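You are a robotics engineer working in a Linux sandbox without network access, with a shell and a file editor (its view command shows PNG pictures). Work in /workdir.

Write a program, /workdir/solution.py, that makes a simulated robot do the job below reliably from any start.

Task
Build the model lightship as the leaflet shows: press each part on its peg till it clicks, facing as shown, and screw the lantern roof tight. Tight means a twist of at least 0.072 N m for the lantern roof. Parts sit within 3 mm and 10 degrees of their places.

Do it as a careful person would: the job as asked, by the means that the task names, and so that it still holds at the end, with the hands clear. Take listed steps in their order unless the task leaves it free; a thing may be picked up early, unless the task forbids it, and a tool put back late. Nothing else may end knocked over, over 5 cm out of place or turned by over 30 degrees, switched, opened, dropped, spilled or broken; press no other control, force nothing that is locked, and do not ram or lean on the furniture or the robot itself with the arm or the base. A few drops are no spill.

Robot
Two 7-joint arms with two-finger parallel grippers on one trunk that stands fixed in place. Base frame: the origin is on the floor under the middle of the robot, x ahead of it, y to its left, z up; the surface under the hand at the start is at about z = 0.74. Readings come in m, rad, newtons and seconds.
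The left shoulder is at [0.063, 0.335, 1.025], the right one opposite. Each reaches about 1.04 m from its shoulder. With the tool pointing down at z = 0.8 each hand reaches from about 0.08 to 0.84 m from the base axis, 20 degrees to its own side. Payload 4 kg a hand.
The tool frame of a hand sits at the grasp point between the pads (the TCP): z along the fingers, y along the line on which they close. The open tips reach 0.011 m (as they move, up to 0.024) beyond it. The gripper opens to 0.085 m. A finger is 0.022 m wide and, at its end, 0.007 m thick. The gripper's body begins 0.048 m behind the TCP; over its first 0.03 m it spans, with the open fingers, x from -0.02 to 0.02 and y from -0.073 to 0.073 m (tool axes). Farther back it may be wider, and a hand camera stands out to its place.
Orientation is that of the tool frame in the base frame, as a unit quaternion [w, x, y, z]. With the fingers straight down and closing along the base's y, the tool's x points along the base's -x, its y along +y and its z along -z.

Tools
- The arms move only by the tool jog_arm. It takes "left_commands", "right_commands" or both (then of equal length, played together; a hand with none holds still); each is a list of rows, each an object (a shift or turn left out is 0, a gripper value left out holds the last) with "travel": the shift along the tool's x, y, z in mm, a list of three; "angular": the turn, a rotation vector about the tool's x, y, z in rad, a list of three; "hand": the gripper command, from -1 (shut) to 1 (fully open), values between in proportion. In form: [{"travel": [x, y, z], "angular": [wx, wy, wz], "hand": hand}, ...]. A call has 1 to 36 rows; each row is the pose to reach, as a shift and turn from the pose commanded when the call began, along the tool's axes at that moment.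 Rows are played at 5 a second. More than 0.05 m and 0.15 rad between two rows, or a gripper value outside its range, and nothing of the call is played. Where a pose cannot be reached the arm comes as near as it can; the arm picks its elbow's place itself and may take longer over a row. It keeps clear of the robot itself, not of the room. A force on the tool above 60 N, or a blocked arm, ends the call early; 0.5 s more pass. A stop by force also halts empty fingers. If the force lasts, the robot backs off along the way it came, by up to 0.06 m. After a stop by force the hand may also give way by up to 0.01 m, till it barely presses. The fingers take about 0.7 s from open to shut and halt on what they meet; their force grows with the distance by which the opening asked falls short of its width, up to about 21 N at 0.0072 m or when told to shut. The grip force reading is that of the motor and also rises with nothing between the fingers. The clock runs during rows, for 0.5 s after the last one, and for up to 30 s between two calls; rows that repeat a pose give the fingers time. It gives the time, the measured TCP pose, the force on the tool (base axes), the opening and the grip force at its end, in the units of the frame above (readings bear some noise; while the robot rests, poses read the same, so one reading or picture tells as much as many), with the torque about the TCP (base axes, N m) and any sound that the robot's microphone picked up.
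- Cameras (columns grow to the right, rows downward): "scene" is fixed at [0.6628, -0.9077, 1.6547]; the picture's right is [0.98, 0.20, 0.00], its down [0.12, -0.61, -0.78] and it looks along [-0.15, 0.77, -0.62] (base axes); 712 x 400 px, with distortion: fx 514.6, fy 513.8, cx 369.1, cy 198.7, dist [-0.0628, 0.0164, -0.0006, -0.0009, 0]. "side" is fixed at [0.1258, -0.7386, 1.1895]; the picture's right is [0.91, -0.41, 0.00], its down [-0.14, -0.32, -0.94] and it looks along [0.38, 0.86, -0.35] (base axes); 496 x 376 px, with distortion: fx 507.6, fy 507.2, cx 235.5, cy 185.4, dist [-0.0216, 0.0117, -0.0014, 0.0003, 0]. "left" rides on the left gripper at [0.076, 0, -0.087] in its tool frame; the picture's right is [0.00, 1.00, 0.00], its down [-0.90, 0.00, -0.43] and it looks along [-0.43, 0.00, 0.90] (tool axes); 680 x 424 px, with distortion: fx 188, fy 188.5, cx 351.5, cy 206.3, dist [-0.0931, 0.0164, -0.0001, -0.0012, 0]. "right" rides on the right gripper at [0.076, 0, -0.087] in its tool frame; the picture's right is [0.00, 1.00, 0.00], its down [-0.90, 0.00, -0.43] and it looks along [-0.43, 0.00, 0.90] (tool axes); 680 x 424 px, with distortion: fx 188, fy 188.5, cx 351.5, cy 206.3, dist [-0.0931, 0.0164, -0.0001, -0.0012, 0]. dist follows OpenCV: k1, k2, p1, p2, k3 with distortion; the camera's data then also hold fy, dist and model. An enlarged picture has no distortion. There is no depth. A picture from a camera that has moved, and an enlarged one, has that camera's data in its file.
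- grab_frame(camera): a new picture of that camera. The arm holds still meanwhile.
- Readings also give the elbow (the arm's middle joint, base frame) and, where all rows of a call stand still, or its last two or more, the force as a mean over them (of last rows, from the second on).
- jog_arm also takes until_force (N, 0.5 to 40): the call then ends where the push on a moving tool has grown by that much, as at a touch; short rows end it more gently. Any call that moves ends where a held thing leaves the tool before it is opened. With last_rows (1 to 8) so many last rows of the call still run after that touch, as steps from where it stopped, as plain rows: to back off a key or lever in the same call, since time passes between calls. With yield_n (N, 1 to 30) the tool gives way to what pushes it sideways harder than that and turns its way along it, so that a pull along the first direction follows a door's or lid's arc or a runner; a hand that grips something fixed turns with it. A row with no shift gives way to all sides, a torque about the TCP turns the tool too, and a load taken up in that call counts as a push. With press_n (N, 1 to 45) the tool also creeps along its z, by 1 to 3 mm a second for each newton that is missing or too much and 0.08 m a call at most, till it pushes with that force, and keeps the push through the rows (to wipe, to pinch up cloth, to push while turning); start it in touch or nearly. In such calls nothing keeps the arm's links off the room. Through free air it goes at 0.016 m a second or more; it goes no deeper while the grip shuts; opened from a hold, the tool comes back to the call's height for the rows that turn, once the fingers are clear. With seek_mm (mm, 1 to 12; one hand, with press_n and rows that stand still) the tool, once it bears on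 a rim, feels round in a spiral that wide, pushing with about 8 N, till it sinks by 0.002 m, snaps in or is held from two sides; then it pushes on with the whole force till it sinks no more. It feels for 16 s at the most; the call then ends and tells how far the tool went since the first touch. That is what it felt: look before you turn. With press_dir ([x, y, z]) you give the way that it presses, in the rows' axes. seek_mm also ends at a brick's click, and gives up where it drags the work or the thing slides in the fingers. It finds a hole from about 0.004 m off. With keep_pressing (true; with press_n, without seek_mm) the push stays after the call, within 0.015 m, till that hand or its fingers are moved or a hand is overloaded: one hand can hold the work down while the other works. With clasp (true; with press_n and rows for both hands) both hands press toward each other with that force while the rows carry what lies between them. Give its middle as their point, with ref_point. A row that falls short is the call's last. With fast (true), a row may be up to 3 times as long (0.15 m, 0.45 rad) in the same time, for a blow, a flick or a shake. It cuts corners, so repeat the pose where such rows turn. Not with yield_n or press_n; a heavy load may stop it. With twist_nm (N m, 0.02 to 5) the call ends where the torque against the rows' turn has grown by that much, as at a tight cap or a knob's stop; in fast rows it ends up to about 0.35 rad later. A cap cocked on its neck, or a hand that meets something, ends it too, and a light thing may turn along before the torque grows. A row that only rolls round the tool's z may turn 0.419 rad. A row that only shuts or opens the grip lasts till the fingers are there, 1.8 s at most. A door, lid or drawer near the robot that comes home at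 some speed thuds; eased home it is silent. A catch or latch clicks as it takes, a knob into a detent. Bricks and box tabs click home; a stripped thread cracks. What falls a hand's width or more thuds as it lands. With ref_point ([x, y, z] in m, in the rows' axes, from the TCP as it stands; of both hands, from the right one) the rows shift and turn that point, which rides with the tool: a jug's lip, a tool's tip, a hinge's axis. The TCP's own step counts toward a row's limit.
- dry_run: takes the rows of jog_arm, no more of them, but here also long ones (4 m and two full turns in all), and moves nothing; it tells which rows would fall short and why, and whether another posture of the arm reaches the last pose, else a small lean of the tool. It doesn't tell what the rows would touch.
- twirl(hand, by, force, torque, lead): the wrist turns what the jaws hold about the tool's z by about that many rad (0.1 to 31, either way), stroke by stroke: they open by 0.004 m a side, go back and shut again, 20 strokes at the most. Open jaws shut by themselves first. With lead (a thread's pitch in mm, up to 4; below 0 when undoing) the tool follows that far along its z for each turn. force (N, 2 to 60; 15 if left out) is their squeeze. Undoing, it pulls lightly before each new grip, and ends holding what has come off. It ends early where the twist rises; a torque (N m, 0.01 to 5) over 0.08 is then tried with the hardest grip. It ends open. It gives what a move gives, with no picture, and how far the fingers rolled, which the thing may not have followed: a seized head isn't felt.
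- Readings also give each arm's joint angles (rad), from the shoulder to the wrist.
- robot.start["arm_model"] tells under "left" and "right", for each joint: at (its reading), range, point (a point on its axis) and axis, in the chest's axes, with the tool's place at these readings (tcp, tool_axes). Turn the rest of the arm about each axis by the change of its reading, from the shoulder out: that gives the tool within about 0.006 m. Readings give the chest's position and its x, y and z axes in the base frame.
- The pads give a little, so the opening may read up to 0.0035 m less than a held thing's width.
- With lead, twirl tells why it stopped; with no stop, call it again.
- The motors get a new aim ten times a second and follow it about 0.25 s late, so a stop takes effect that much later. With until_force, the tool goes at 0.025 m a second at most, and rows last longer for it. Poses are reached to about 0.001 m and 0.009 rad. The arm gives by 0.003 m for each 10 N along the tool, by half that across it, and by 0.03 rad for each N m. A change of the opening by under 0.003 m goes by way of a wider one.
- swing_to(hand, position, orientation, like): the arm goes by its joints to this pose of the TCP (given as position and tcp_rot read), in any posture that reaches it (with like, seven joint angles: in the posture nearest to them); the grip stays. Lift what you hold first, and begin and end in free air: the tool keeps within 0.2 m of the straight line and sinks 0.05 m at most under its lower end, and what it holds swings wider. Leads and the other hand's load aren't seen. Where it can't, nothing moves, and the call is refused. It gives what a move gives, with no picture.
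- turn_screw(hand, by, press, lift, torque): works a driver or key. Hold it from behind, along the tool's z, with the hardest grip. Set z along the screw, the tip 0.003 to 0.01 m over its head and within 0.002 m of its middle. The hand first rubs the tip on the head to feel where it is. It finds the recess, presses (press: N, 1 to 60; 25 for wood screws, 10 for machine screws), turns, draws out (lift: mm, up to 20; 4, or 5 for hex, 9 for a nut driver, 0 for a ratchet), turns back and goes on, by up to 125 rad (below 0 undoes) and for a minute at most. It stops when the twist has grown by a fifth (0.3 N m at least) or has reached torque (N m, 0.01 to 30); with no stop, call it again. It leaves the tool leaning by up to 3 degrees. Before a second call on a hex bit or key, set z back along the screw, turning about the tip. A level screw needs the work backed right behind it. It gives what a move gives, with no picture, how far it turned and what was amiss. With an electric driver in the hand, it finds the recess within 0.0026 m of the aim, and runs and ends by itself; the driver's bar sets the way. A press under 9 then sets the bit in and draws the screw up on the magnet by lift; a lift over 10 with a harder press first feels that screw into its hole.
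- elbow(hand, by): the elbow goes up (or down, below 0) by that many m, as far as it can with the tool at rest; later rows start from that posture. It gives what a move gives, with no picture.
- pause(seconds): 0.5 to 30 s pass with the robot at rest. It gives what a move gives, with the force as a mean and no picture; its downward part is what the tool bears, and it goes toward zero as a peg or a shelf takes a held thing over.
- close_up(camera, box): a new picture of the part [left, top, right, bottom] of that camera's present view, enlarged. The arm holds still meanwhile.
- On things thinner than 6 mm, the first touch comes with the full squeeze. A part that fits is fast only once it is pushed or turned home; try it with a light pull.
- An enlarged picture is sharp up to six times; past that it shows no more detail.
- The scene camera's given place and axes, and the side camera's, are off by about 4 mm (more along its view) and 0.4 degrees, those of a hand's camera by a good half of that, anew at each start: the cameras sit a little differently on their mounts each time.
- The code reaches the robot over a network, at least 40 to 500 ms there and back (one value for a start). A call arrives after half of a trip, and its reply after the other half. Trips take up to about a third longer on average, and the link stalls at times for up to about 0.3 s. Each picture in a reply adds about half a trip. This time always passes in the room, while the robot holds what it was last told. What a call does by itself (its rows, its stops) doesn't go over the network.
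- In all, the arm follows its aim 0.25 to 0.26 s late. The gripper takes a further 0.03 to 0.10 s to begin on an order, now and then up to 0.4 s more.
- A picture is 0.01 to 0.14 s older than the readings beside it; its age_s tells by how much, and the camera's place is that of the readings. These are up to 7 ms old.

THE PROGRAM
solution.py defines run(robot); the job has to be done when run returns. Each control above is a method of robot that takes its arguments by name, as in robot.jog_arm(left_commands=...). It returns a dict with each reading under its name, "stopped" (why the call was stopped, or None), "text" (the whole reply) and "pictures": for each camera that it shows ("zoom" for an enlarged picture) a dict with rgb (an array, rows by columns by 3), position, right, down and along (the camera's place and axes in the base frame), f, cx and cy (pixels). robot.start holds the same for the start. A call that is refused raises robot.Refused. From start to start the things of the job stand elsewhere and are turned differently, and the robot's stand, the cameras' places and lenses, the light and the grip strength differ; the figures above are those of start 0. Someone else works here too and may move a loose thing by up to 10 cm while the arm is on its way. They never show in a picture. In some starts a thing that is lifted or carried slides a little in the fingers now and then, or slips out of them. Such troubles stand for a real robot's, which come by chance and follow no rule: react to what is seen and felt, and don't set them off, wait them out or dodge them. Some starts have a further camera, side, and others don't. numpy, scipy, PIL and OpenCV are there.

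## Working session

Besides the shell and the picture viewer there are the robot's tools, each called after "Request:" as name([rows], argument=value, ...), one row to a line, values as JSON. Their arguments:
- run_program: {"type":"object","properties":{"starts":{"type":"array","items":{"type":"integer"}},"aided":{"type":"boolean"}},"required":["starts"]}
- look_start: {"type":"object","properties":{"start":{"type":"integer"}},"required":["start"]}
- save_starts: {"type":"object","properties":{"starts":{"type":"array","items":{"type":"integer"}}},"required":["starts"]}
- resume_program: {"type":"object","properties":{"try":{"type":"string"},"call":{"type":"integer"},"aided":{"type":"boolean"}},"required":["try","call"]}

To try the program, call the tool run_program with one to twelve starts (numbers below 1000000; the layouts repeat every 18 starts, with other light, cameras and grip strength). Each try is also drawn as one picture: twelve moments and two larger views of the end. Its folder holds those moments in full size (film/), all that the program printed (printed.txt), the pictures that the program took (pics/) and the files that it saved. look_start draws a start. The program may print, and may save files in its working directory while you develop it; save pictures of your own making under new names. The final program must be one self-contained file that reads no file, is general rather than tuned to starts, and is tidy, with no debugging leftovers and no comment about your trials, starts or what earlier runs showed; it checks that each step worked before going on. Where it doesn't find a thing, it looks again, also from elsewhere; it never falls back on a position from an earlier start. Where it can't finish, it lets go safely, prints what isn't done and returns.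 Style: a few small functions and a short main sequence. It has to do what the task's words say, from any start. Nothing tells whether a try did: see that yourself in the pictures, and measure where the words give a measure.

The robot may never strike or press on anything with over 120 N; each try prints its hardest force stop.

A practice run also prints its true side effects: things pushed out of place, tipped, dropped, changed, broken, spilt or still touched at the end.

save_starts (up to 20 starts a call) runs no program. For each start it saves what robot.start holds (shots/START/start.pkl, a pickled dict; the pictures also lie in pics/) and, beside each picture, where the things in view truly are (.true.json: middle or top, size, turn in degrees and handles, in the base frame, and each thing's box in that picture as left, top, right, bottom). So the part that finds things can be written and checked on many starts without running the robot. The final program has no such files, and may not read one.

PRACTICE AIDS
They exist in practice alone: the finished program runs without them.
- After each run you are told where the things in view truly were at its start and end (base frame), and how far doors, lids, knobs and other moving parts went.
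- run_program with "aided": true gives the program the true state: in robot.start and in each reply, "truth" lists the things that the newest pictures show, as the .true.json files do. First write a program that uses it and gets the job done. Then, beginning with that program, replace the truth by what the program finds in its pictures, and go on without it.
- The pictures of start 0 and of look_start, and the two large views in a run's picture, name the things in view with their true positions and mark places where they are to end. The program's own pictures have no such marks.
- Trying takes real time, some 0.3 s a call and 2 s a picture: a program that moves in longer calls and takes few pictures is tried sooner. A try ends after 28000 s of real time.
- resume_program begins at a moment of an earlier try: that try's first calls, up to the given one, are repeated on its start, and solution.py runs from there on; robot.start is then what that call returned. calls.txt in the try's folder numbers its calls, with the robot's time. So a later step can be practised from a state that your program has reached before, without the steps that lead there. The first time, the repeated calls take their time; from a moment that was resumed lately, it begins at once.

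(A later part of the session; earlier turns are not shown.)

View /workdir/v/scenes0.png

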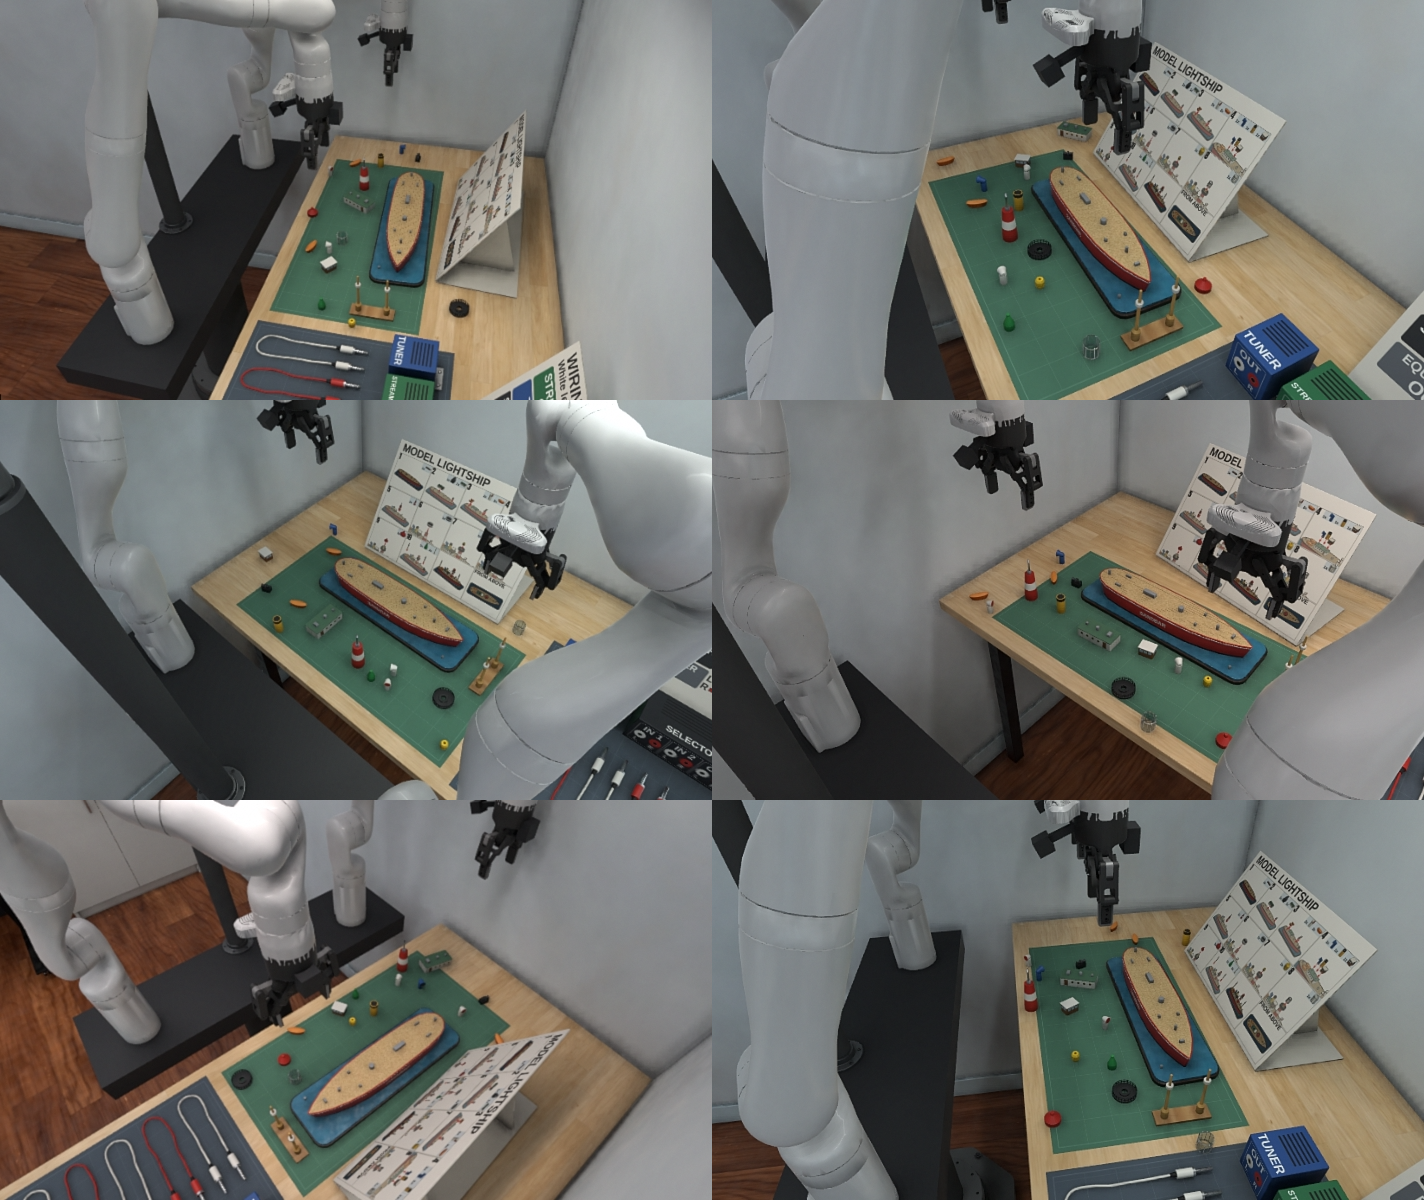

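View /workdir/v/scenes1.png

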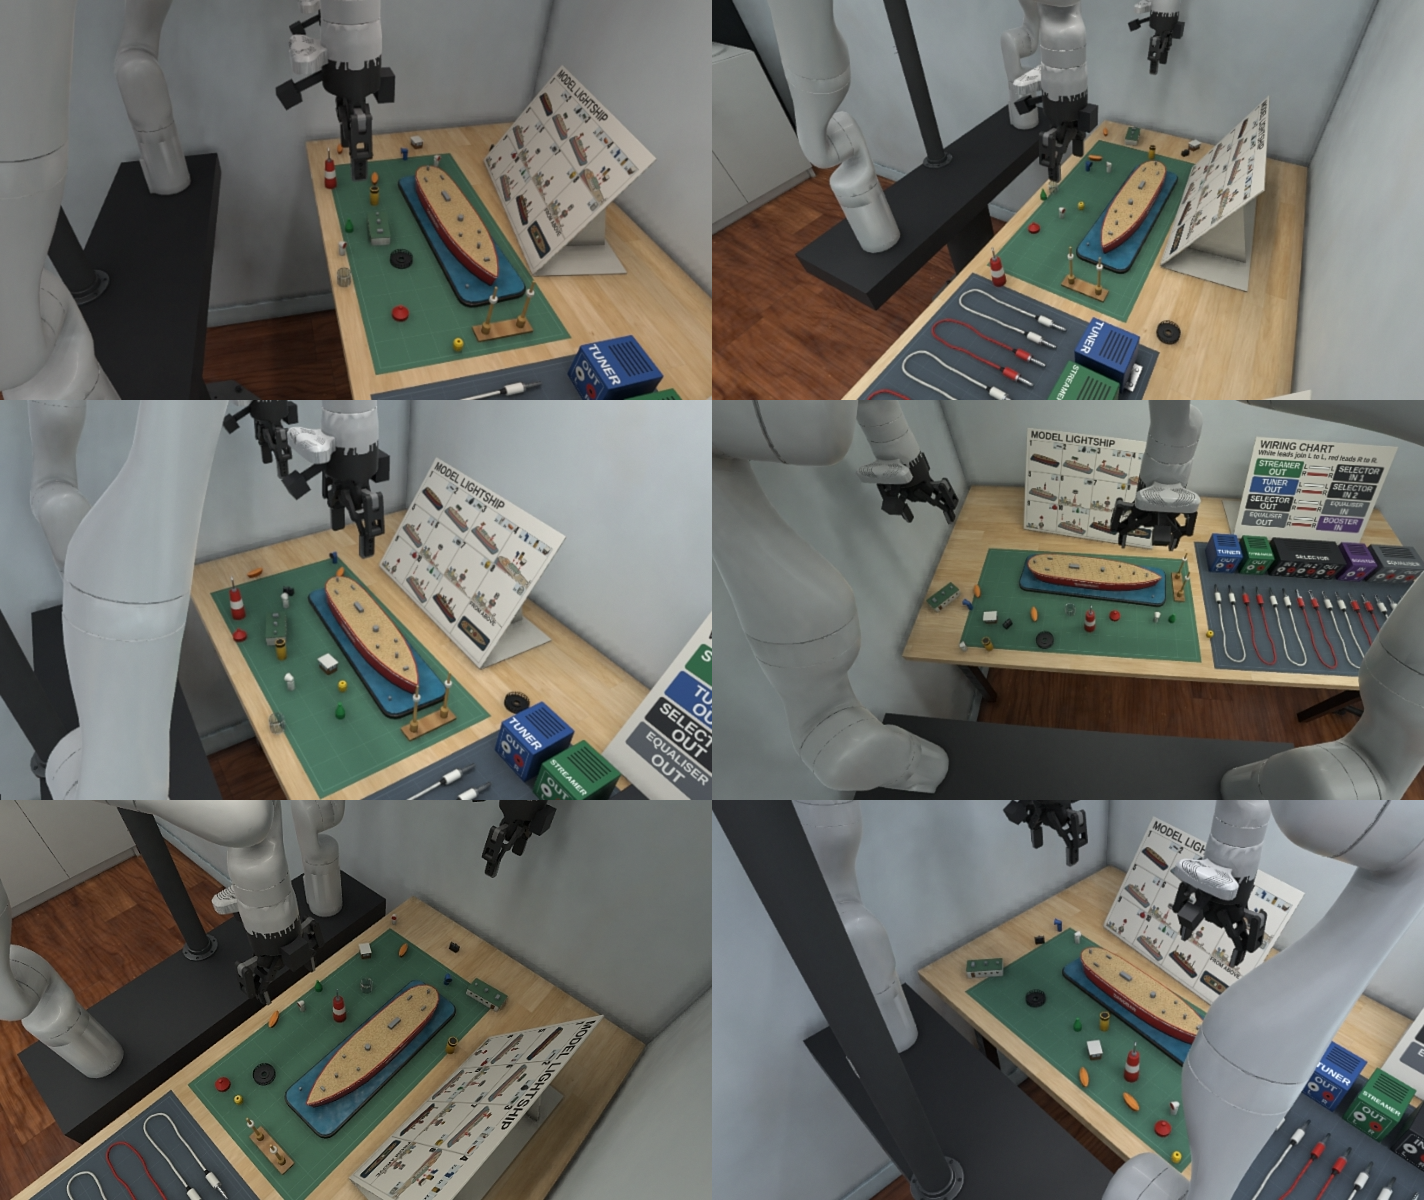

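View /workdir/v/scenes2.png

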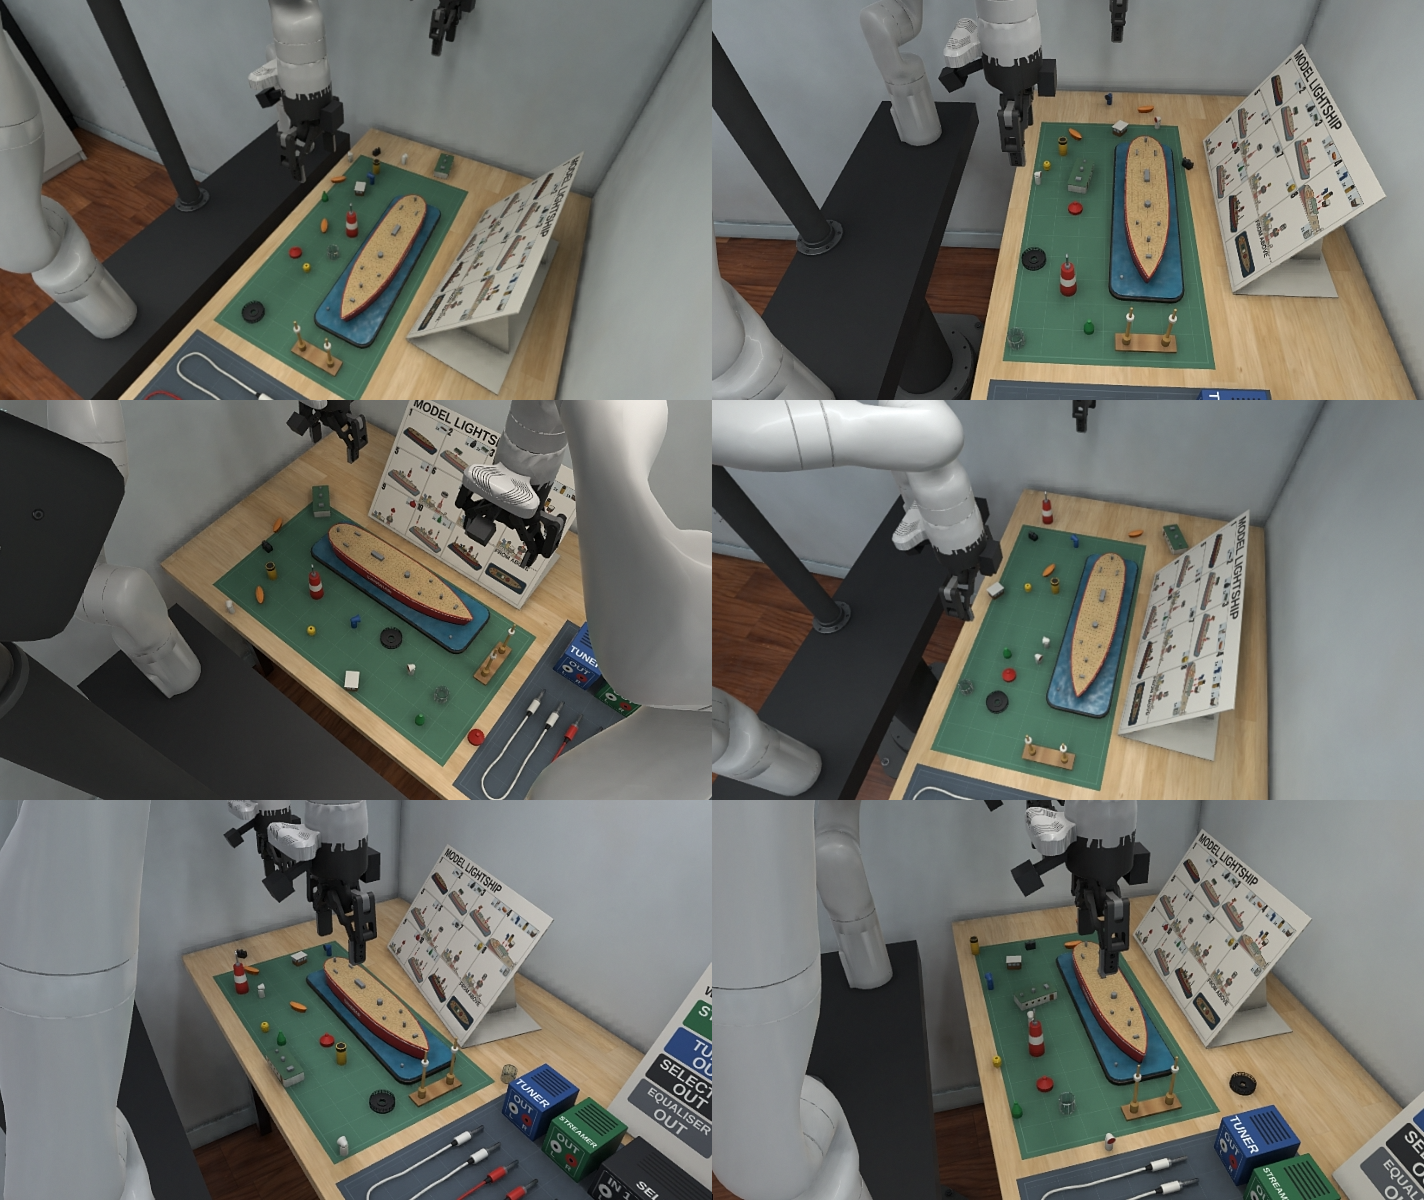

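```bash
cd /workdir; cat > lib0.py <<'EOF'
import numpy as np, pickle, time
from scipy.spatial.transform import Rotation as Rot
from PIL import Image

def quat_R(q): return Rot.from_quat([q[1],q[2],q[3],q[0]]).as_matrix()
def R_quat(R):
    q=Rot.from_matrix(R).as_quat(); return [float(q[3]),float(q[0]),float(q[1]),float(q[2])]
DOWN=np.diag([-1.,1,-1])
def Rz(a): return Rot.from_euler('z',a).as_matrix()
def Ry(a): return Rot.from_euler('y',a).as_matrix()
def Rx(a): return Rot.from_euler('x',a).as_matrix()
class Arm:
    def __init__(s,robot,side):
        s.r=robot; s.side=side; s.last=robot.start
        s.p=np.array(robot.start[side+'_position']); s.R=quat_R(robot.start[side+'_tcp_rot'])
    def go(s,p=None,R=None,hand=None,step=0.045,astep=0.14,hold=0,**kw):
        p=s.p if p is None else np.array(p,float); R=s.R if R is None else R
        d=s.R.T@(p-s.p); w=Rot.from_matrix(s.R.T@R).as_rotvec()
        n=int(max(1,np.ceil(np.linalg.norm(d)/step),np.ceil(np.linalg.norm(w)/astep)))
        rows=[{'travel':(d*1000*k/n).tolist(),'angular':(w*k/n).tolist()} for k in list(range(1,n+1))+[n]*hold]
        if hand is not None:
            for r in rows: r['hand']=hand
        out=s.r.jog_arm(**{s.side+'_commands':rows},**kw)
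        s.last=out
        if out['stopped']:
            print('STOP',out['stopped'])
            s.p=np.array(out[s.side+'_position']); s.R=quat_R(out[s.side+'_tcp_rot'])
        else: s.p=p; s.R=R
        return out
def save(name,pic):
    pickle.dump(pic,open(name+'.pkl','wb')); Image.fromarray(pic['rgb']).save(name+'.png')
EOF
cat lib0.py > solution.py; cat >> solution.py <<'EOF'
def run(robot):
    R=Arm(robot,'right'); L=Arm(robot,'left')
    t0=time.time()
    out=R.go([0.45,-0.35,1.05]); print(out['text']); print(list(out), list(out['pictures']), time.time()-t0)
    out=L.go([0.62,0.11,1.0],Ry(-0.6)@DOWN); print(out['text'])
    p=robot.grab_frame(camera='left'); print(p['text']); save('a',p['pictures']['left'])
    p=robot.close_up(camera='left',box=[170,0,530,260]); print(p['text']); z=p['pictures']['zoom']; print({k:(v if k!='rgb' else v.shape) for k,v in z.items()}); save('b',z)
    p=robot.close_up(camera='left',box=[300,100,400,200]); print(p['text']); z=p['pictures']['zoom']; print({k:(v if k!='rgb' else v.shape) for k,v in z.items()}); save('c',z)
    p=robot.close_up(camera='side',box=[270,70,450,250]); print(p['text']); z=p['pictures']['zoom']; print({k:(v if k!='rgb' else v.shape) for k,v in z.items()}); save('d',z)
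    print(time.time()-t0)
EOF
```

```text
(no output)
```

Request:
run_program(starts=[0], aided=true)

```text
start 0: the program ran to its end; ended at 6 s after 6 calls; force stops 0; side effects: none; picture: runs/002_start0/film.png
truly, at the start (base frame, m): lightship hull middle [0.554, 0.11, 0.771], turned -88.0 degrees; railed gallery middle [0.716, -0.142, 0.746], turned -119.0 degrees; beacon lens middle [0.488, -0.234, 0.749], turned -159.0 degrees; lantern sleeve middle [0.403, 0.023, 0.753], turned -96.0 degrees; deckhouse middle [0.414, 0.181, 0.755], turned -28.0 degrees; windlass middle [0.548, 0.436, 0.75], turned -2.0 degrees; lifeboat middle [0.332, -0.018, 0.747], turned 72.0 degrees; lifeboat middle [0.361, 0.369, 0.747], turned 50.0 degrees; ventilator middle [0.298, 0.302, 0.757], turned -33.0 degrees; ventilator middle [0.381, -0.02, 0.757], turned -178.0 degrees; wheelhouse middle [0.394, -0.075, 0.751], turned -42.0 degrees; ship funnel middle [0.438, 0.379, 0.761], turned -124.0 degrees; fog horn middle [0.494, 0.464, 0.757], turned -177.0 degrees; light tower middle [0.412, 0.26, 0.793], turned -27.0 degrees; lantern roof middle [0.297, 0.114, 0.752], turned 37.0 degrees; mast middle [0.493, -0.19, 0.8], turned -90.0 degrees
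truly, at the end (base frame, m): lightship hull middle [0.554, 0.11, 0.771], turned -88.0 degrees; railed gallery middle [0.716, -0.142, 0.746], turned -119.0 degrees; beacon lens middle [0.488, -0.234, 0.749], turned -159.0 degrees; lantern sleeve middle [0.403, 0.023, 0.753], turned -96.0 degrees; deckhouse middle [0.414, 0.181, 0.755], turned -28.0 degrees; windlass middle [0.548, 0.436, 0.75], turned -2.0 degrees; lifeboat middle [0.332, -0.018, 0.747], turned 72.0 degrees; lifeboat middle [0.361, 0.369, 0.747], turned 50.0 degrees; ventilator middle [0.298, 0.302, 0.757], turned -33.0 degrees; ventilator middle [0.381, -0.02, 0.757], turned -178.0 degrees; wheelhouse middle [0.394, -0.075, 0.751], turned -42.0 degrees; ship funnel middle [0.438, 0.379, 0.761], turned -124.0 degrees; fog horn middle [0.494, 0.464, 0.757], turned -177.0 degrees; light tower middle [0.412, 0.26, 0.793], turned -27.0 degrees; lantern roof middle [0.297, 0.114, 0.752], turned 37.0 degrees; mast middle [0.493, -0.19, 0.8], turned -90.0 degrees
_moment: [0.02, -0.04, -0.01]
right_opening: 0.0852
right_finger_force: 0.0
right_joint angles: [-0.499, 0.246, -0.564, 1.606, 0.133, 1.328, 3.06]
right_elbow: [0.143, -0.3814, 1.4321]
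right joints allow a turn about the tool's z of: [6.283, 0.0]
chest position: [-0.0, 0.0, 1.0249]
chest axes: [[1.0, 0.0, 0.0], [0.0, 1.0, 0.0], [0.0, 0.0, 1.0]]
['stopped', 'text', 't', 'left_position', 'left_tcp_rot', 'left_wrist_force', 'left_moment', 'left_opening', 'left_finger_force', 'left_joint angles', 'left_elbow', 'right_position', 'right_tcp_rot', 'right_wrist_force', 'right_moment', 'right_opening', 'right_finger_force', 'right_joint angles', 'right_elbow', "right joints allow a turn about the tool's z of", 'chest position', 'chest axes', 'truth', 'pictures'] [] 3.572579860687256
t: 4.9
left_position: [0.6203, 0.1107, 0.9983]
left_tcp_rot: [0.297, -0.001, 0.955, 0.002]
left_wrist_force: [-0.7, 0.3, 0.6]
left_moment: [-0.03, -0.04, -0.07]
left_opening: 0.0854
left_finger_force: 0.2
left_joint angles: [1.293, 0.712, 1.316, 1.7, -0.85, 0.716, -2.901]
left_elbow: [0.1459, 0.066, 1.3385]
right_position: [0.4482, -0.3513, 1.0499]
right_tcp_rot: [0.0, 0.0, 1.0, 0.0]
right_wrist_force: [0.1, 0.0, -0.2]
right_moment: [0.02, 0.01, -0.01]
right_opening: 0.0852
right_finger_force: 0.0
right_joint angles: [-0.496, 0.246, -0.56, 1.604, 0.134, 1.33, 3.06]
right_elbow: [0.143, -0.3814, 1.4321]
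left joints allow a turn about the tool's z of: [6.283, -0.349]
chest position: [-0.0, 0.0, 1.0249]
chest axes: [[1.0, 0.0, 0.0], [0.0, 1.0, 0.0], [0.0, 0.0, 1.0]]
taken
1.43 times; it has an f, cx and cy of its own
{'position': array([0.5081, 0.1107, 1.0265]), 'right': array([3.e-04, 1.e+00, 2.e-03]), 'down': array([ 0.4986, -0.0019,  0.8668]), 'along': array([ 8.668e-01,  8.000e-04, -4.986e-01]), 'f': 268.5, 'cx': 340.4, 'cy': 339.3, 'age_s': 0.038, 'rgb': (423, 680, 3)}
4.08 times; it has an f, cx and cy of its own
{'position': array([0.5081, 0.1111, 1.0264]), 'right': array([-1.0e-04,  1.0e+00,  1.7e-03]), 'down': array([ 0.4988, -0.0014,  0.8667]), 'along': array([ 0.8667,  0.001 , -0.4989]), 'f': 767.6, 'cx': 345.7, 'cy': 448.9, 'age_s': 0.02, 'rgb': (423, 680, 3)}
2.07 times; it has an f, cx and cy of its own
{'position': array([ 0.1258, -0.7386,  1.1895]), 'right': array([ 0.9139, -0.4059,  0.    ]), 'down': array([-0.1417, -0.319 , -0.9371]), 'along': array([ 0.3803,  0.8565, -0.349 ]), 'f': 1053.1, 'cx': -11.2, 'cy': 240.1, 'age_s': 0.02, 'rgb': (375, 496, 3)}
12.30430817604065
```

```bash
cd /workdir; ls -R runs/002_start0 | head -50; cat runs/002_start0/calls.txt; cat runs/002_start0/printed.txt | head -30
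```

```text
runs/002_start0:
a.pkl
a.png
b.pkl
b.png
c.pkl
c.png
calls.txt
d.pkl
d.png
film
film.png
pics
printed.txt
solution.py

runs/002_start0/film:
00_0s.png
01_0s.png
02_0s.png
03_5s.png
04_5s.png
05_5s.png
06_5s.png
07_5s.png
08_5s.png
09_6s.png
10_6s.png
11_6s.png

runs/002_start0/pics:
000_left.json
000_left.png
000_right.json
000_right.png
000_scene.json
000_scene.png
000_side.json
000_side.png
003_left.json
003_left.png
004_zoom.json
004_zoom.png
006_zoom.json
006_zoom.png
007_zoom.json
007_zoom.png
1 2.8 s jog_arm
2 4.9 s jog_arm
3 5.0 s grab_frame
4 5.3 s close_up
5 5.7 s close_up
6 6.0 s close_up
t: 2.8
left_position: [0.4573, 0.4289, 1.0242]
left_tcp_rot: [0.0, 0.0, 1.0, 0.0]
left_wrist_force: [0.0, -0.5, -0.6]
left_moment: [0.04, -0.01, -0.01]
left_opening: 0.0854
left_finger_force: 0.1
left_joint angles: [0.529, 0.393, 1.105, 1.644, -0.36, 1.328, -2.508]
left_elbow: [0.2072, 0.2535, 1.409]
right_position: [0.448, -0.3508, 1.0498]
right_tcp_rot: [0.0, 0.0, 1.0, 0.001]
right_wrist_force: [0.2, -0.1, 0.1]
right_moment: [0.02, -0.04, -0.01]
right_opening: 0.0852
right_finger_force: 0.0
right_joint angles: [-0.499, 0.246, -0.564, 1.606, 0.133, 1.328, 3.06]
right_elbow: [0.143, -0.3814, 1.4321]
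right joints allow a turn about the tool's z of: [6.283, 0.0]
chest position: [-0.0, 0.0, 1.0249]
chest axes: [[1.0, 0.0, 0.0], [0.0, 1.0, 0.0], [0.0, 0.0, 1.0]]
['stopped', 'text', 't', 'left_position', 'left_tcp_rot', 'left_wrist_force', 'left_moment', 'left_opening', 'left_finger_force', 'left_joint angles', 'left_elbow', 'right_position', 'right_tcp_rot', 'right_wrist_force', 'right_moment', 'right_opening', 'right_finger_force', 'right_joint angles', 'right_elbow', "right joints allow a turn about the tool's z of", 'chest position', 'chest axes', 'truth', 'pictures'] [] 3.572579860687256
t: 4.9
left_position: [0.6203, 0.1107, 0.9983]
left_tcp_rot: [0.297, -0.001, 0.955, 0.002]
left_wrist_force: [-0.7, 0.3, 0.6]
left_moment: [-0.03, -0.04, -0.07]
left_opening: 0.0854
left_finger_force: 0.2
left_joint angles: [1.293, 0.712, 1.316, 1.7, -0.85, 0.716, -2.901]
left_elbow: [0.1459, 0.066, 1.3385]
```

View /workdir/runs/002_start0/film.png

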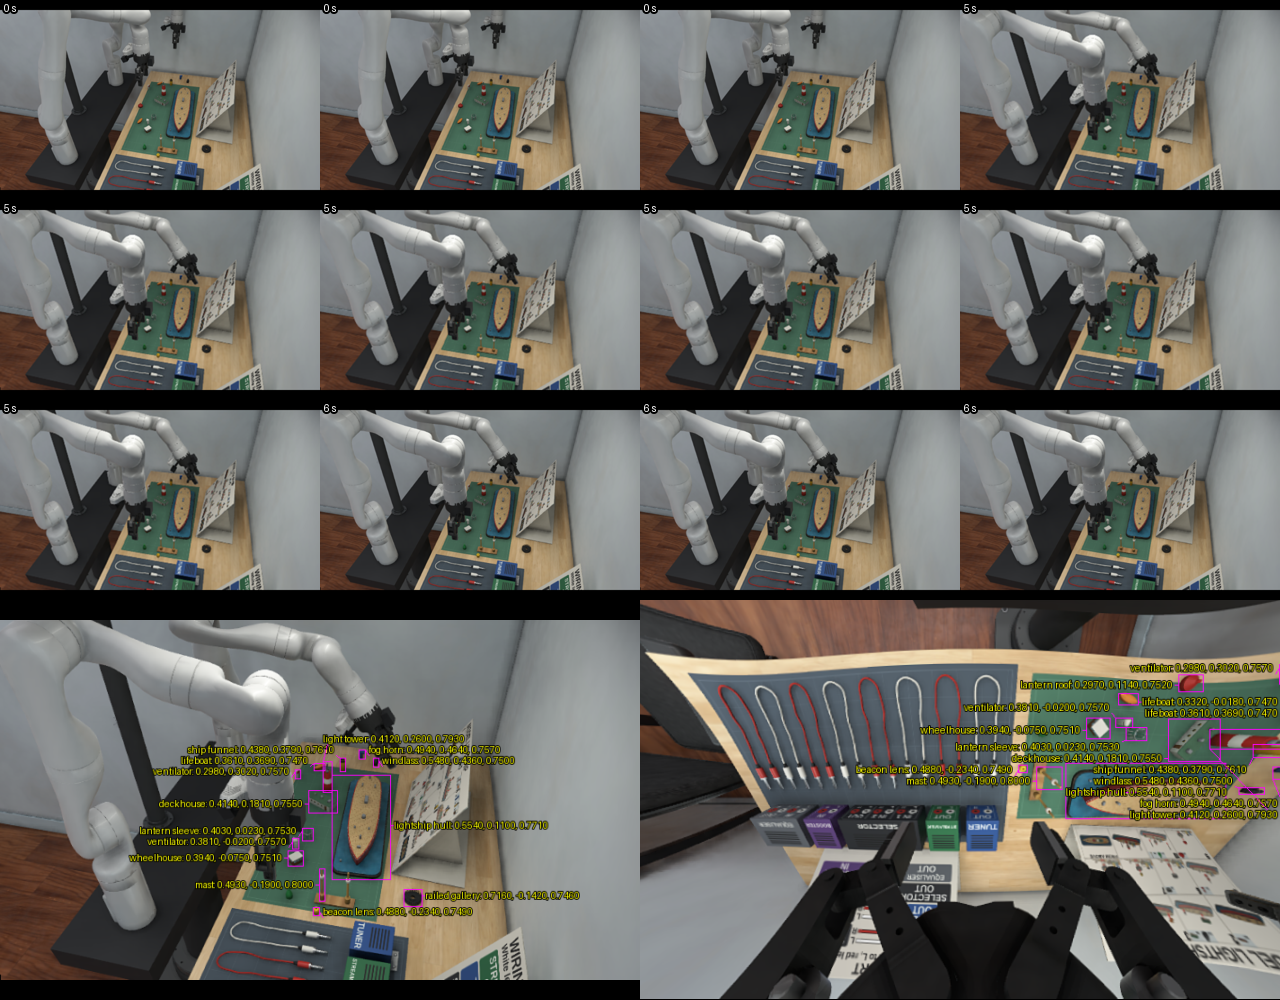

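```bash
cd /workdir; python3 -c "
from PIL import Image
W=Image.new('RGB',(1360,848))
for i,n in enumerate('abcd'):
    im=Image.open(f'runs/002_start0/{n}.png')
    if n!='d': im=im.rotate(180)
    W.paste(im,(680*(i%2),424*(i//2)))
W.save('v/t.png')"
```

```text
(no output)
```

View /workdir/v/t.png

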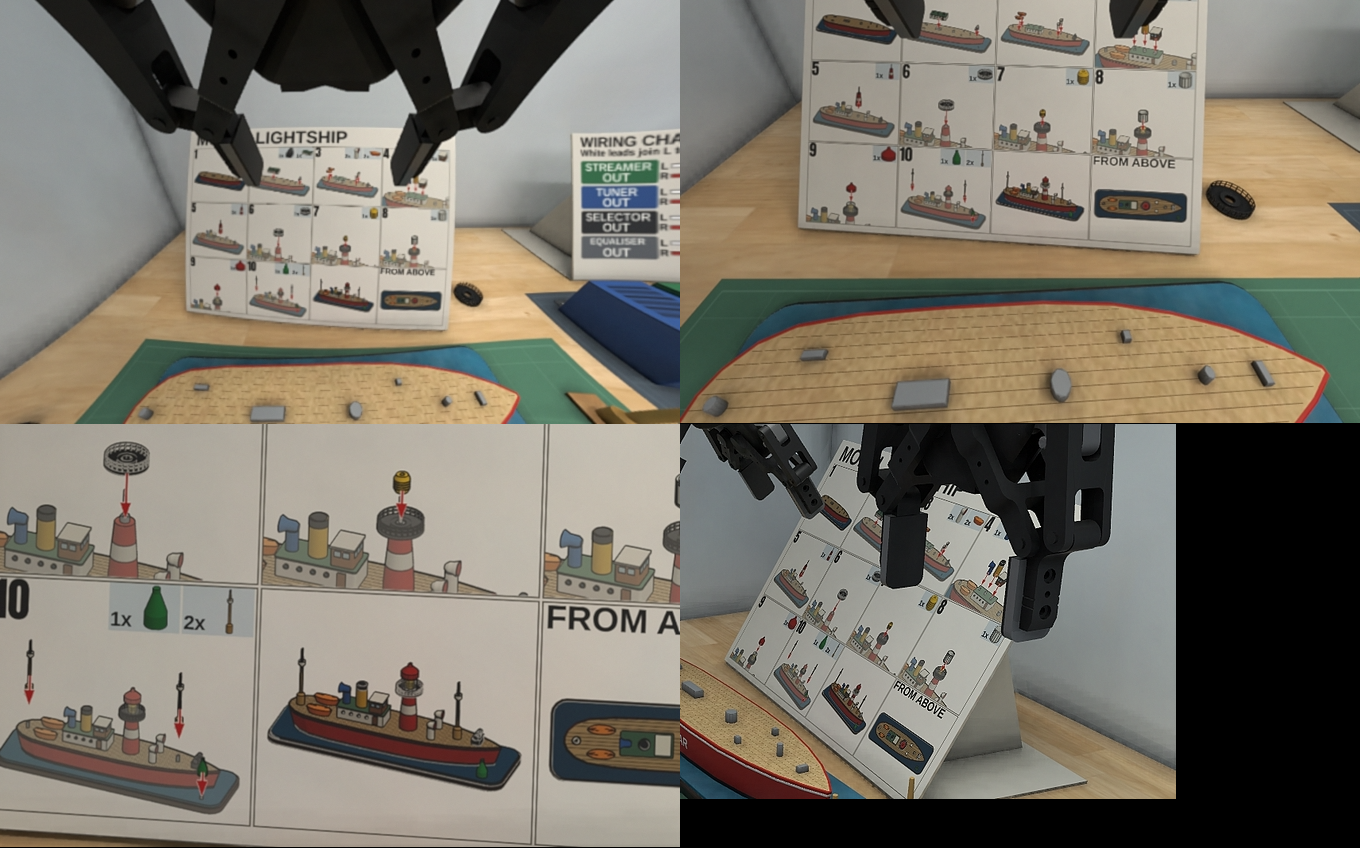

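```bash
cd /workdir; cat >> lib0.py <<'EOF'
import cv2
def camR(c): return np.array([c['right'],c['down'],c['along']],float)
def K(c): return np.array([[c['f'],0,c['cx']],[0,c.get('fy',c['f']),c['cy']],[0,0,1.]])
def proj(c,P):
    P=np.asarray(P,float); q=(P.reshape(-1,3)-c['position'])@camR(c).T
    uv,_=cv2.projectPoints(q,np.zeros(3),np.zeros(3),K(c),np.array(c.get('dist',np.zeros(5)),float))
    return uv.reshape(P.shape[:-1]+(2,))
def ray(c,uv):
    uv=np.asarray(uv,float)
    n=cv2.undistortPointsIter(uv.reshape(-1,1,2),K(c),np.array(c.get('dist',np.zeros(5)),float),None,None,(3,50,1e-9)).reshape(-1,2)
    d=np.c_[n,np.ones(len(n))]@camR(c)
    return (d/np.linalg.norm(d,axis=1,keepdims=True)).reshape(uv.shape[:-1]+(3,))
def onz(c,uv,z):
    d=ray(c,uv); return c['position']+d*((z-c['position'][2])/d[...,2])[...,None]
def tri(obs):
    A=np.zeros((3,3)); b=np.zeros(3)
    for c,uv in obs:
        d=ray(c,uv); M=np.eye(3)-np.outer(d,d); A+=M; b+=M@c['position']
    return np.linalg.solve(A,b)
def zoom(robot,side,cam,P,half):
    """close-up round 3D point(s)"""
    P=np.asarray(P,float)
    u,v=cam['right'],cam['down']
    uv=proj(cam,np.array([P+half*a*u+half*b*v for a in(-1,1) for b in(-1,1)]))
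    box=[int(max(0,uv[:,0].min())),int(max(0,uv[:,1].min())),int(min(679,uv[:,0].max()+1)),int(min(423,uv[:,1].max()+1))]
    return robot.close_up(camera=side,box=box)['pictures']['zoom']
EOF
python3 -c "
from lib0 import *
a=pickle.load(open('runs/002_start0/a.pkl','rb'))
s=pickle.load(open('shots/0/start.pkl','rb'))['pictures']['side']
f=lambda u,v:(679-u,423-v)
print(onz(a,f(186,310),0.74),onz(a,f(447,331),0.74))
print(tri([(a,f(191,128)),(s,(318,78))]),tri([(a,f(453,128)),(s,(448,112))]))
"
```

```text
[0.68722621 0.35482861 0.74      ] [ 0.65455513 -0.07224871  0.74      ]
[0.81780723 0.32554804 1.00699036] [ 0.82166716 -0.08911824  1.0042349 ]
```

```bash
cd /workdir; cat lib0.py > solution.py; cat >> solution.py <<'EOF'
def run(robot):
    R=Arm(robot,'right'); L=Arm(robot,'left')
    out=R.go([0.45,-0.35,1.05])
    BL=np.array([0.687,0.355,0.74]); BR=np.array([0.655,-0.072,0.74]); up=np.array([0.15,-0.012,0.265])
    for col2 in range(2):
        y=0.24-0.21*col2
        L.go([0.70,y,1.06],Ry(-0.85)@DOWN)
        cam=robot.grab_frame(camera='left')['pictures']['left']; save(f'f{col2}',cam)
        for col in (2*col2,2*col2+1):
            for row in range(3):
                P=BL+(BR-BL)*(0.025+0.95*(col+.5)/4)+up*(0.03+0.84*(2.5-row)/3)
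                save(f'p{row*4+col}',zoom(robot,'left',cam,P,0.055))
EOF
```

```text
(no output)
```

Request:
run_program(starts=[0], aided=true)

```text
start 0: the program ran to its end; ended at 11 s after 17 calls; force stops 0; side effects: none; picture: runs/003_start0/film.png
truly, at the start (base frame, m): lightship hull middle [0.554, 0.11, 0.771], turned -88.0 degrees; railed gallery middle [0.716, -0.142, 0.746], turned -119.0 degrees; beacon lens middle [0.488, -0.234, 0.749], turned -159.0 degrees; lantern sleeve middle [0.403, 0.023, 0.753], turned -96.0 degrees; deckhouse middle [0.414, 0.181, 0.755], turned -28.0 degrees; windlass middle [0.548, 0.436, 0.75], turned -2.0 degrees; lifeboat middle [0.332, -0.018, 0.747], turned 72.0 degrees; lifeboat middle [0.361, 0.369, 0.747], turned 50.0 degrees; ventilator middle [0.298, 0.302, 0.757], turned -33.0 degrees; ventilator middle [0.381, -0.02, 0.757], turned -178.0 degrees; wheelhouse middle [0.394, -0.075, 0.751], turned -42.0 degrees; ship funnel middle [0.438, 0.379, 0.761], turned -124.0 degrees; fog horn middle [0.494, 0.464, 0.757], turned -177.0 degrees; light tower middle [0.412, 0.26, 0.793], turned -27.0 degrees; lantern roof middle [0.297, 0.114, 0.752], turned 37.0 degrees; mast middle [0.493, -0.19, 0.8], turned -90.0 degrees
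truly, at the end (base frame, m): lightship hull middle [0.554, 0.11, 0.771], turned -88.0 degrees; railed gallery middle [0.716, -0.142, 0.746], turned -119.0 degrees; beacon lens middle [0.488, -0.234, 0.749], turned -159.0 degrees; lantern sleeve middle [0.403, 0.023, 0.753], turned -96.0 degrees; deckhouse middle [0.414, 0.181, 0.755], turned -28.0 degrees; windlass middle [0.548, 0.436, 0.75], turned -2.0 degrees; lifeboat middle [0.332, -0.018, 0.747], turned 72.0 degrees; lifeboat middle [0.361, 0.369, 0.747], turned 50.0 degrees; ventilator middle [0.298, 0.302, 0.757], turned -33.0 degrees; ventilator middle [0.381, -0.02, 0.757], turned -178.0 degrees; wheelhouse middle [0.394, -0.075, 0.751], turned -42.0 degrees; ship funnel middle [0.438, 0.379, 0.761], turned -124.0 degrees; fog horn middle [0.494, 0.464, 0.757], turned -177.0 degrees; light tower middle [0.412, 0.26, 0.793], turned -27.0 degrees; lantern roof middle [0.297, 0.114, 0.752], turned 37.0 degrees; mast middle [0.493, -0.19, 0.8], turned -90.0 degrees
```

```bash
cd /workdir; cat > mont.py <<'EOF'
import sys
from PIL import Image
def mont(files,out,cols=2,rot=0,crop=None,scale=1):
    ims=[Image.open(f).convert('RGB') for f in files]
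    if rot: ims=[i.rotate(rot) for i in ims]
    if crop: ims=[i.crop(crop) for i in ims]
    if scale!=1: ims=[i.resize((int(i.width*scale),int(i.height*scale)),Image.LANCZOS) for i in ims]
    w=max(i.width for i in ims); h=max(i.height for i in ims)
    W=Image.new('RGB',(w*cols,h*((len(ims)+cols-1)//cols)))
    for k,i in enumerate(ims): W.paste(i,(w*(k%cols),h*(k//cols)))
    W.save(out)
EOF
python3 -c "
from mont import *
mont([f'runs/003_start0/p{i}.png' for i in range(6)],'v/t.png',3,180,(80,0,600,423))
mont([f'runs/003_start0/p{i}.png' for i in range(6,12)],'v/t2.png',3,180,(80,0,600,423))"
```

```text
(no output)
```

View /workdir/v/t.png

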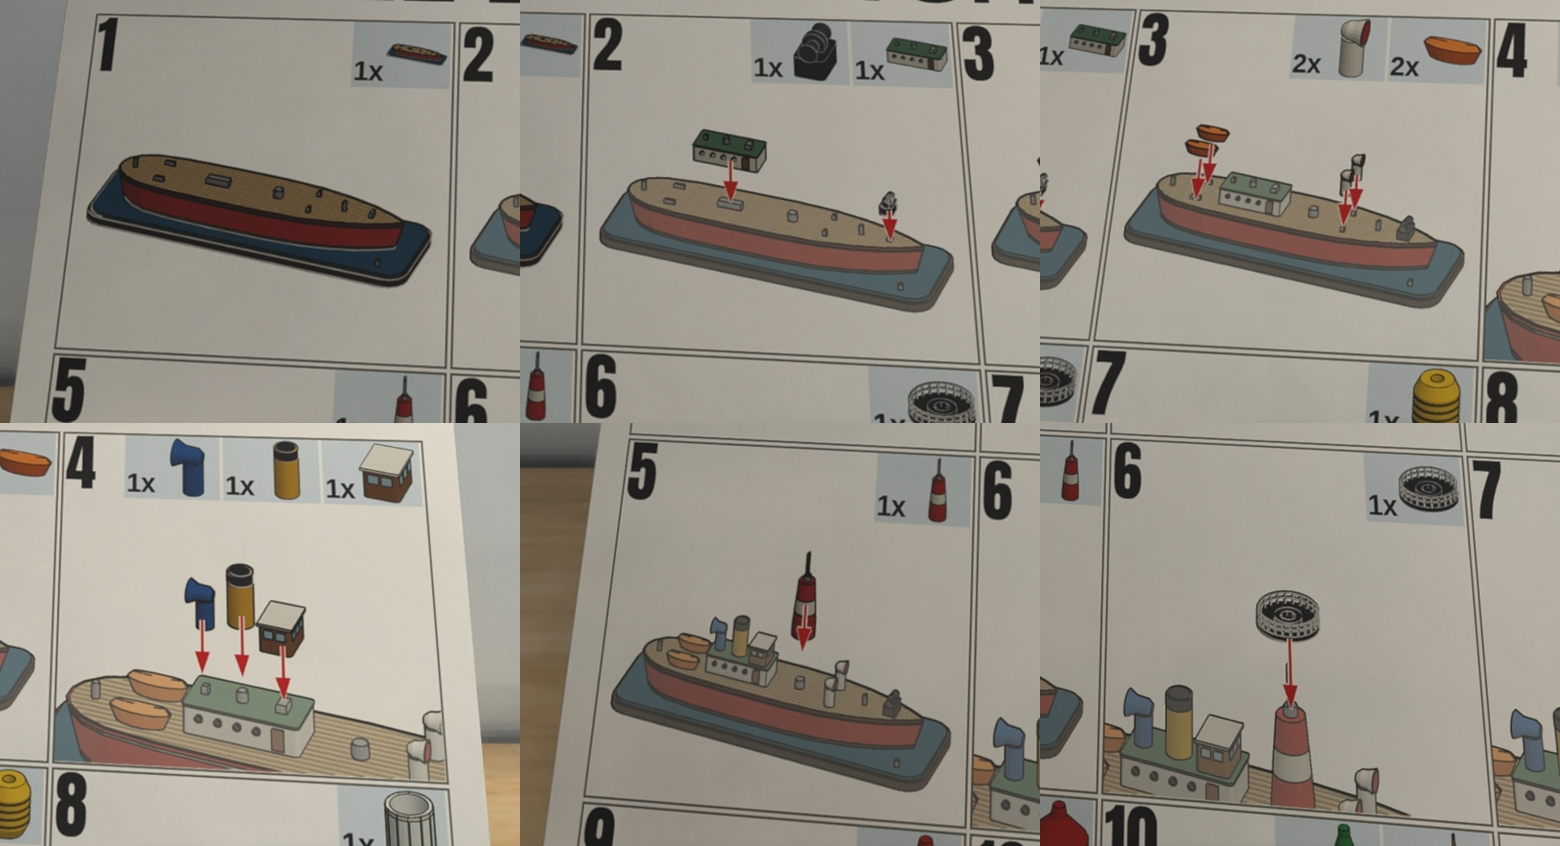

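View /workdir/v/t2.png

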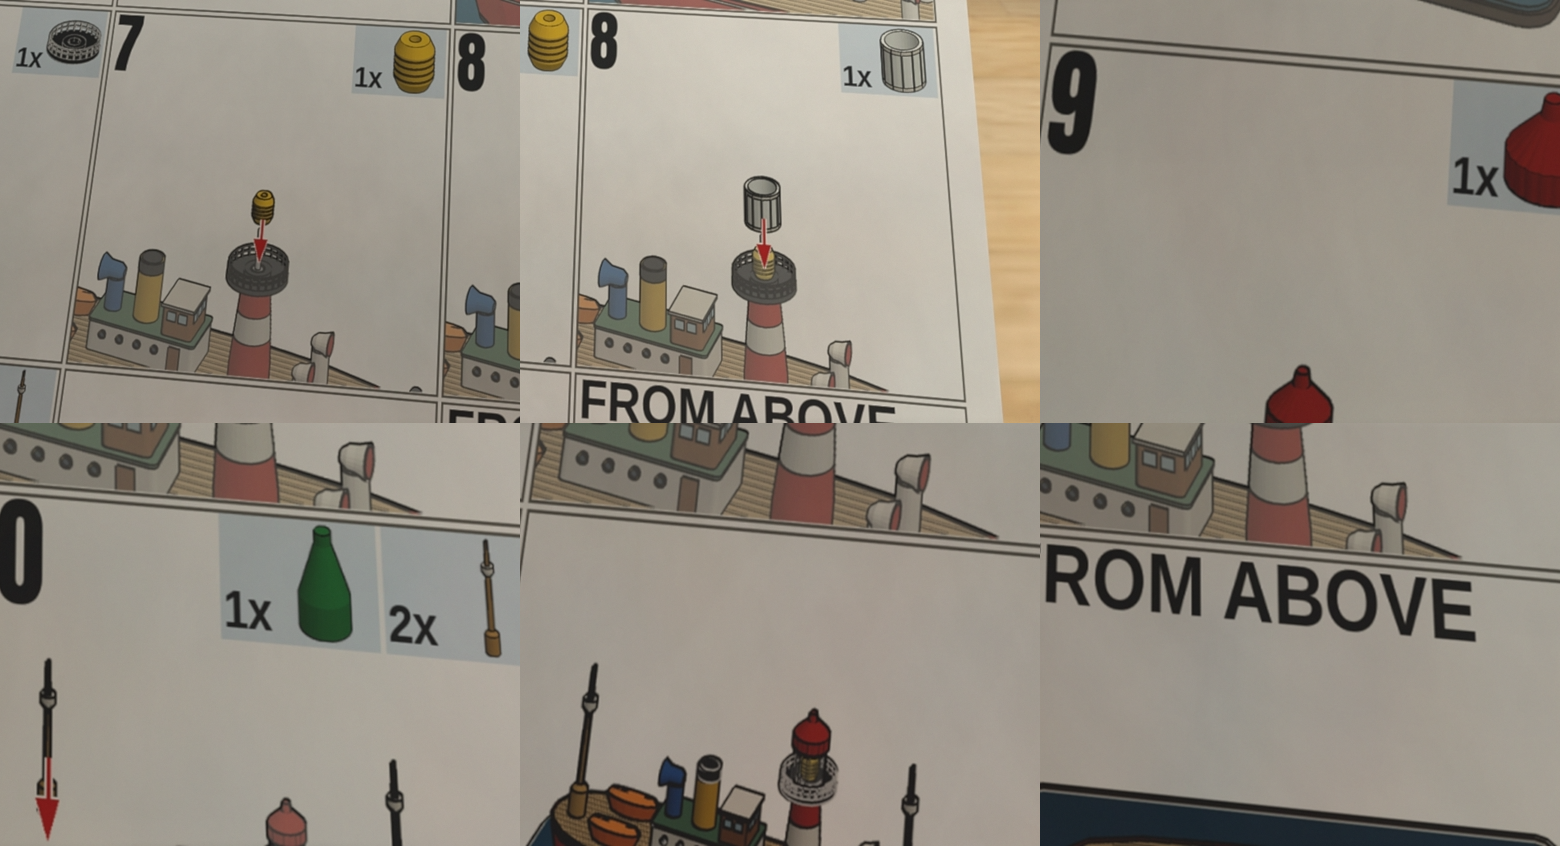

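```bash
cd /workdir; cat lib0.py > solution.py; cat >> solution.py <<'EOF'
def run(robot):
    R=Arm(robot,'right'); L=Arm(robot,'left')
    out=R.go([0.45,-0.35,1.05])
    BL=np.array([0.687,0.355,0.74]); BR=np.array([0.655,-0.072,0.74]); up=np.array([0.15,-0.012,0.265])
    for col in range(4):
        y=0.29-0.1*col
        L.go([0.65,y,0.90],Ry(-0.75)@DOWN)
        cam=robot.grab_frame(camera='left')['pictures']['left']; save(f'f{col}',cam)
        P=BL+(BR-BL)*(0.025+0.95*(col+.5)/4)+up*(0.03+0.84*(0.42)/3)
        save(f'p{col}',zoom(robot,'left',cam,P,0.034))
    L.go([0.60,0.0,0.95],DOWN)
    for i,y in enumerate([-0.05,0.05,0.15,0.25]):
        L.go([0.60,y,0.87],DOWN)
        cam=robot.grab_frame(camera='left')['pictures']['left']; save(f'h{i}',cam)
        save(f'z{i}',zoom(robot,'left',cam,[0.554,y,0.79],0.04))
    print(L.last['truth'])
EOF
```

```text
(no output)
```

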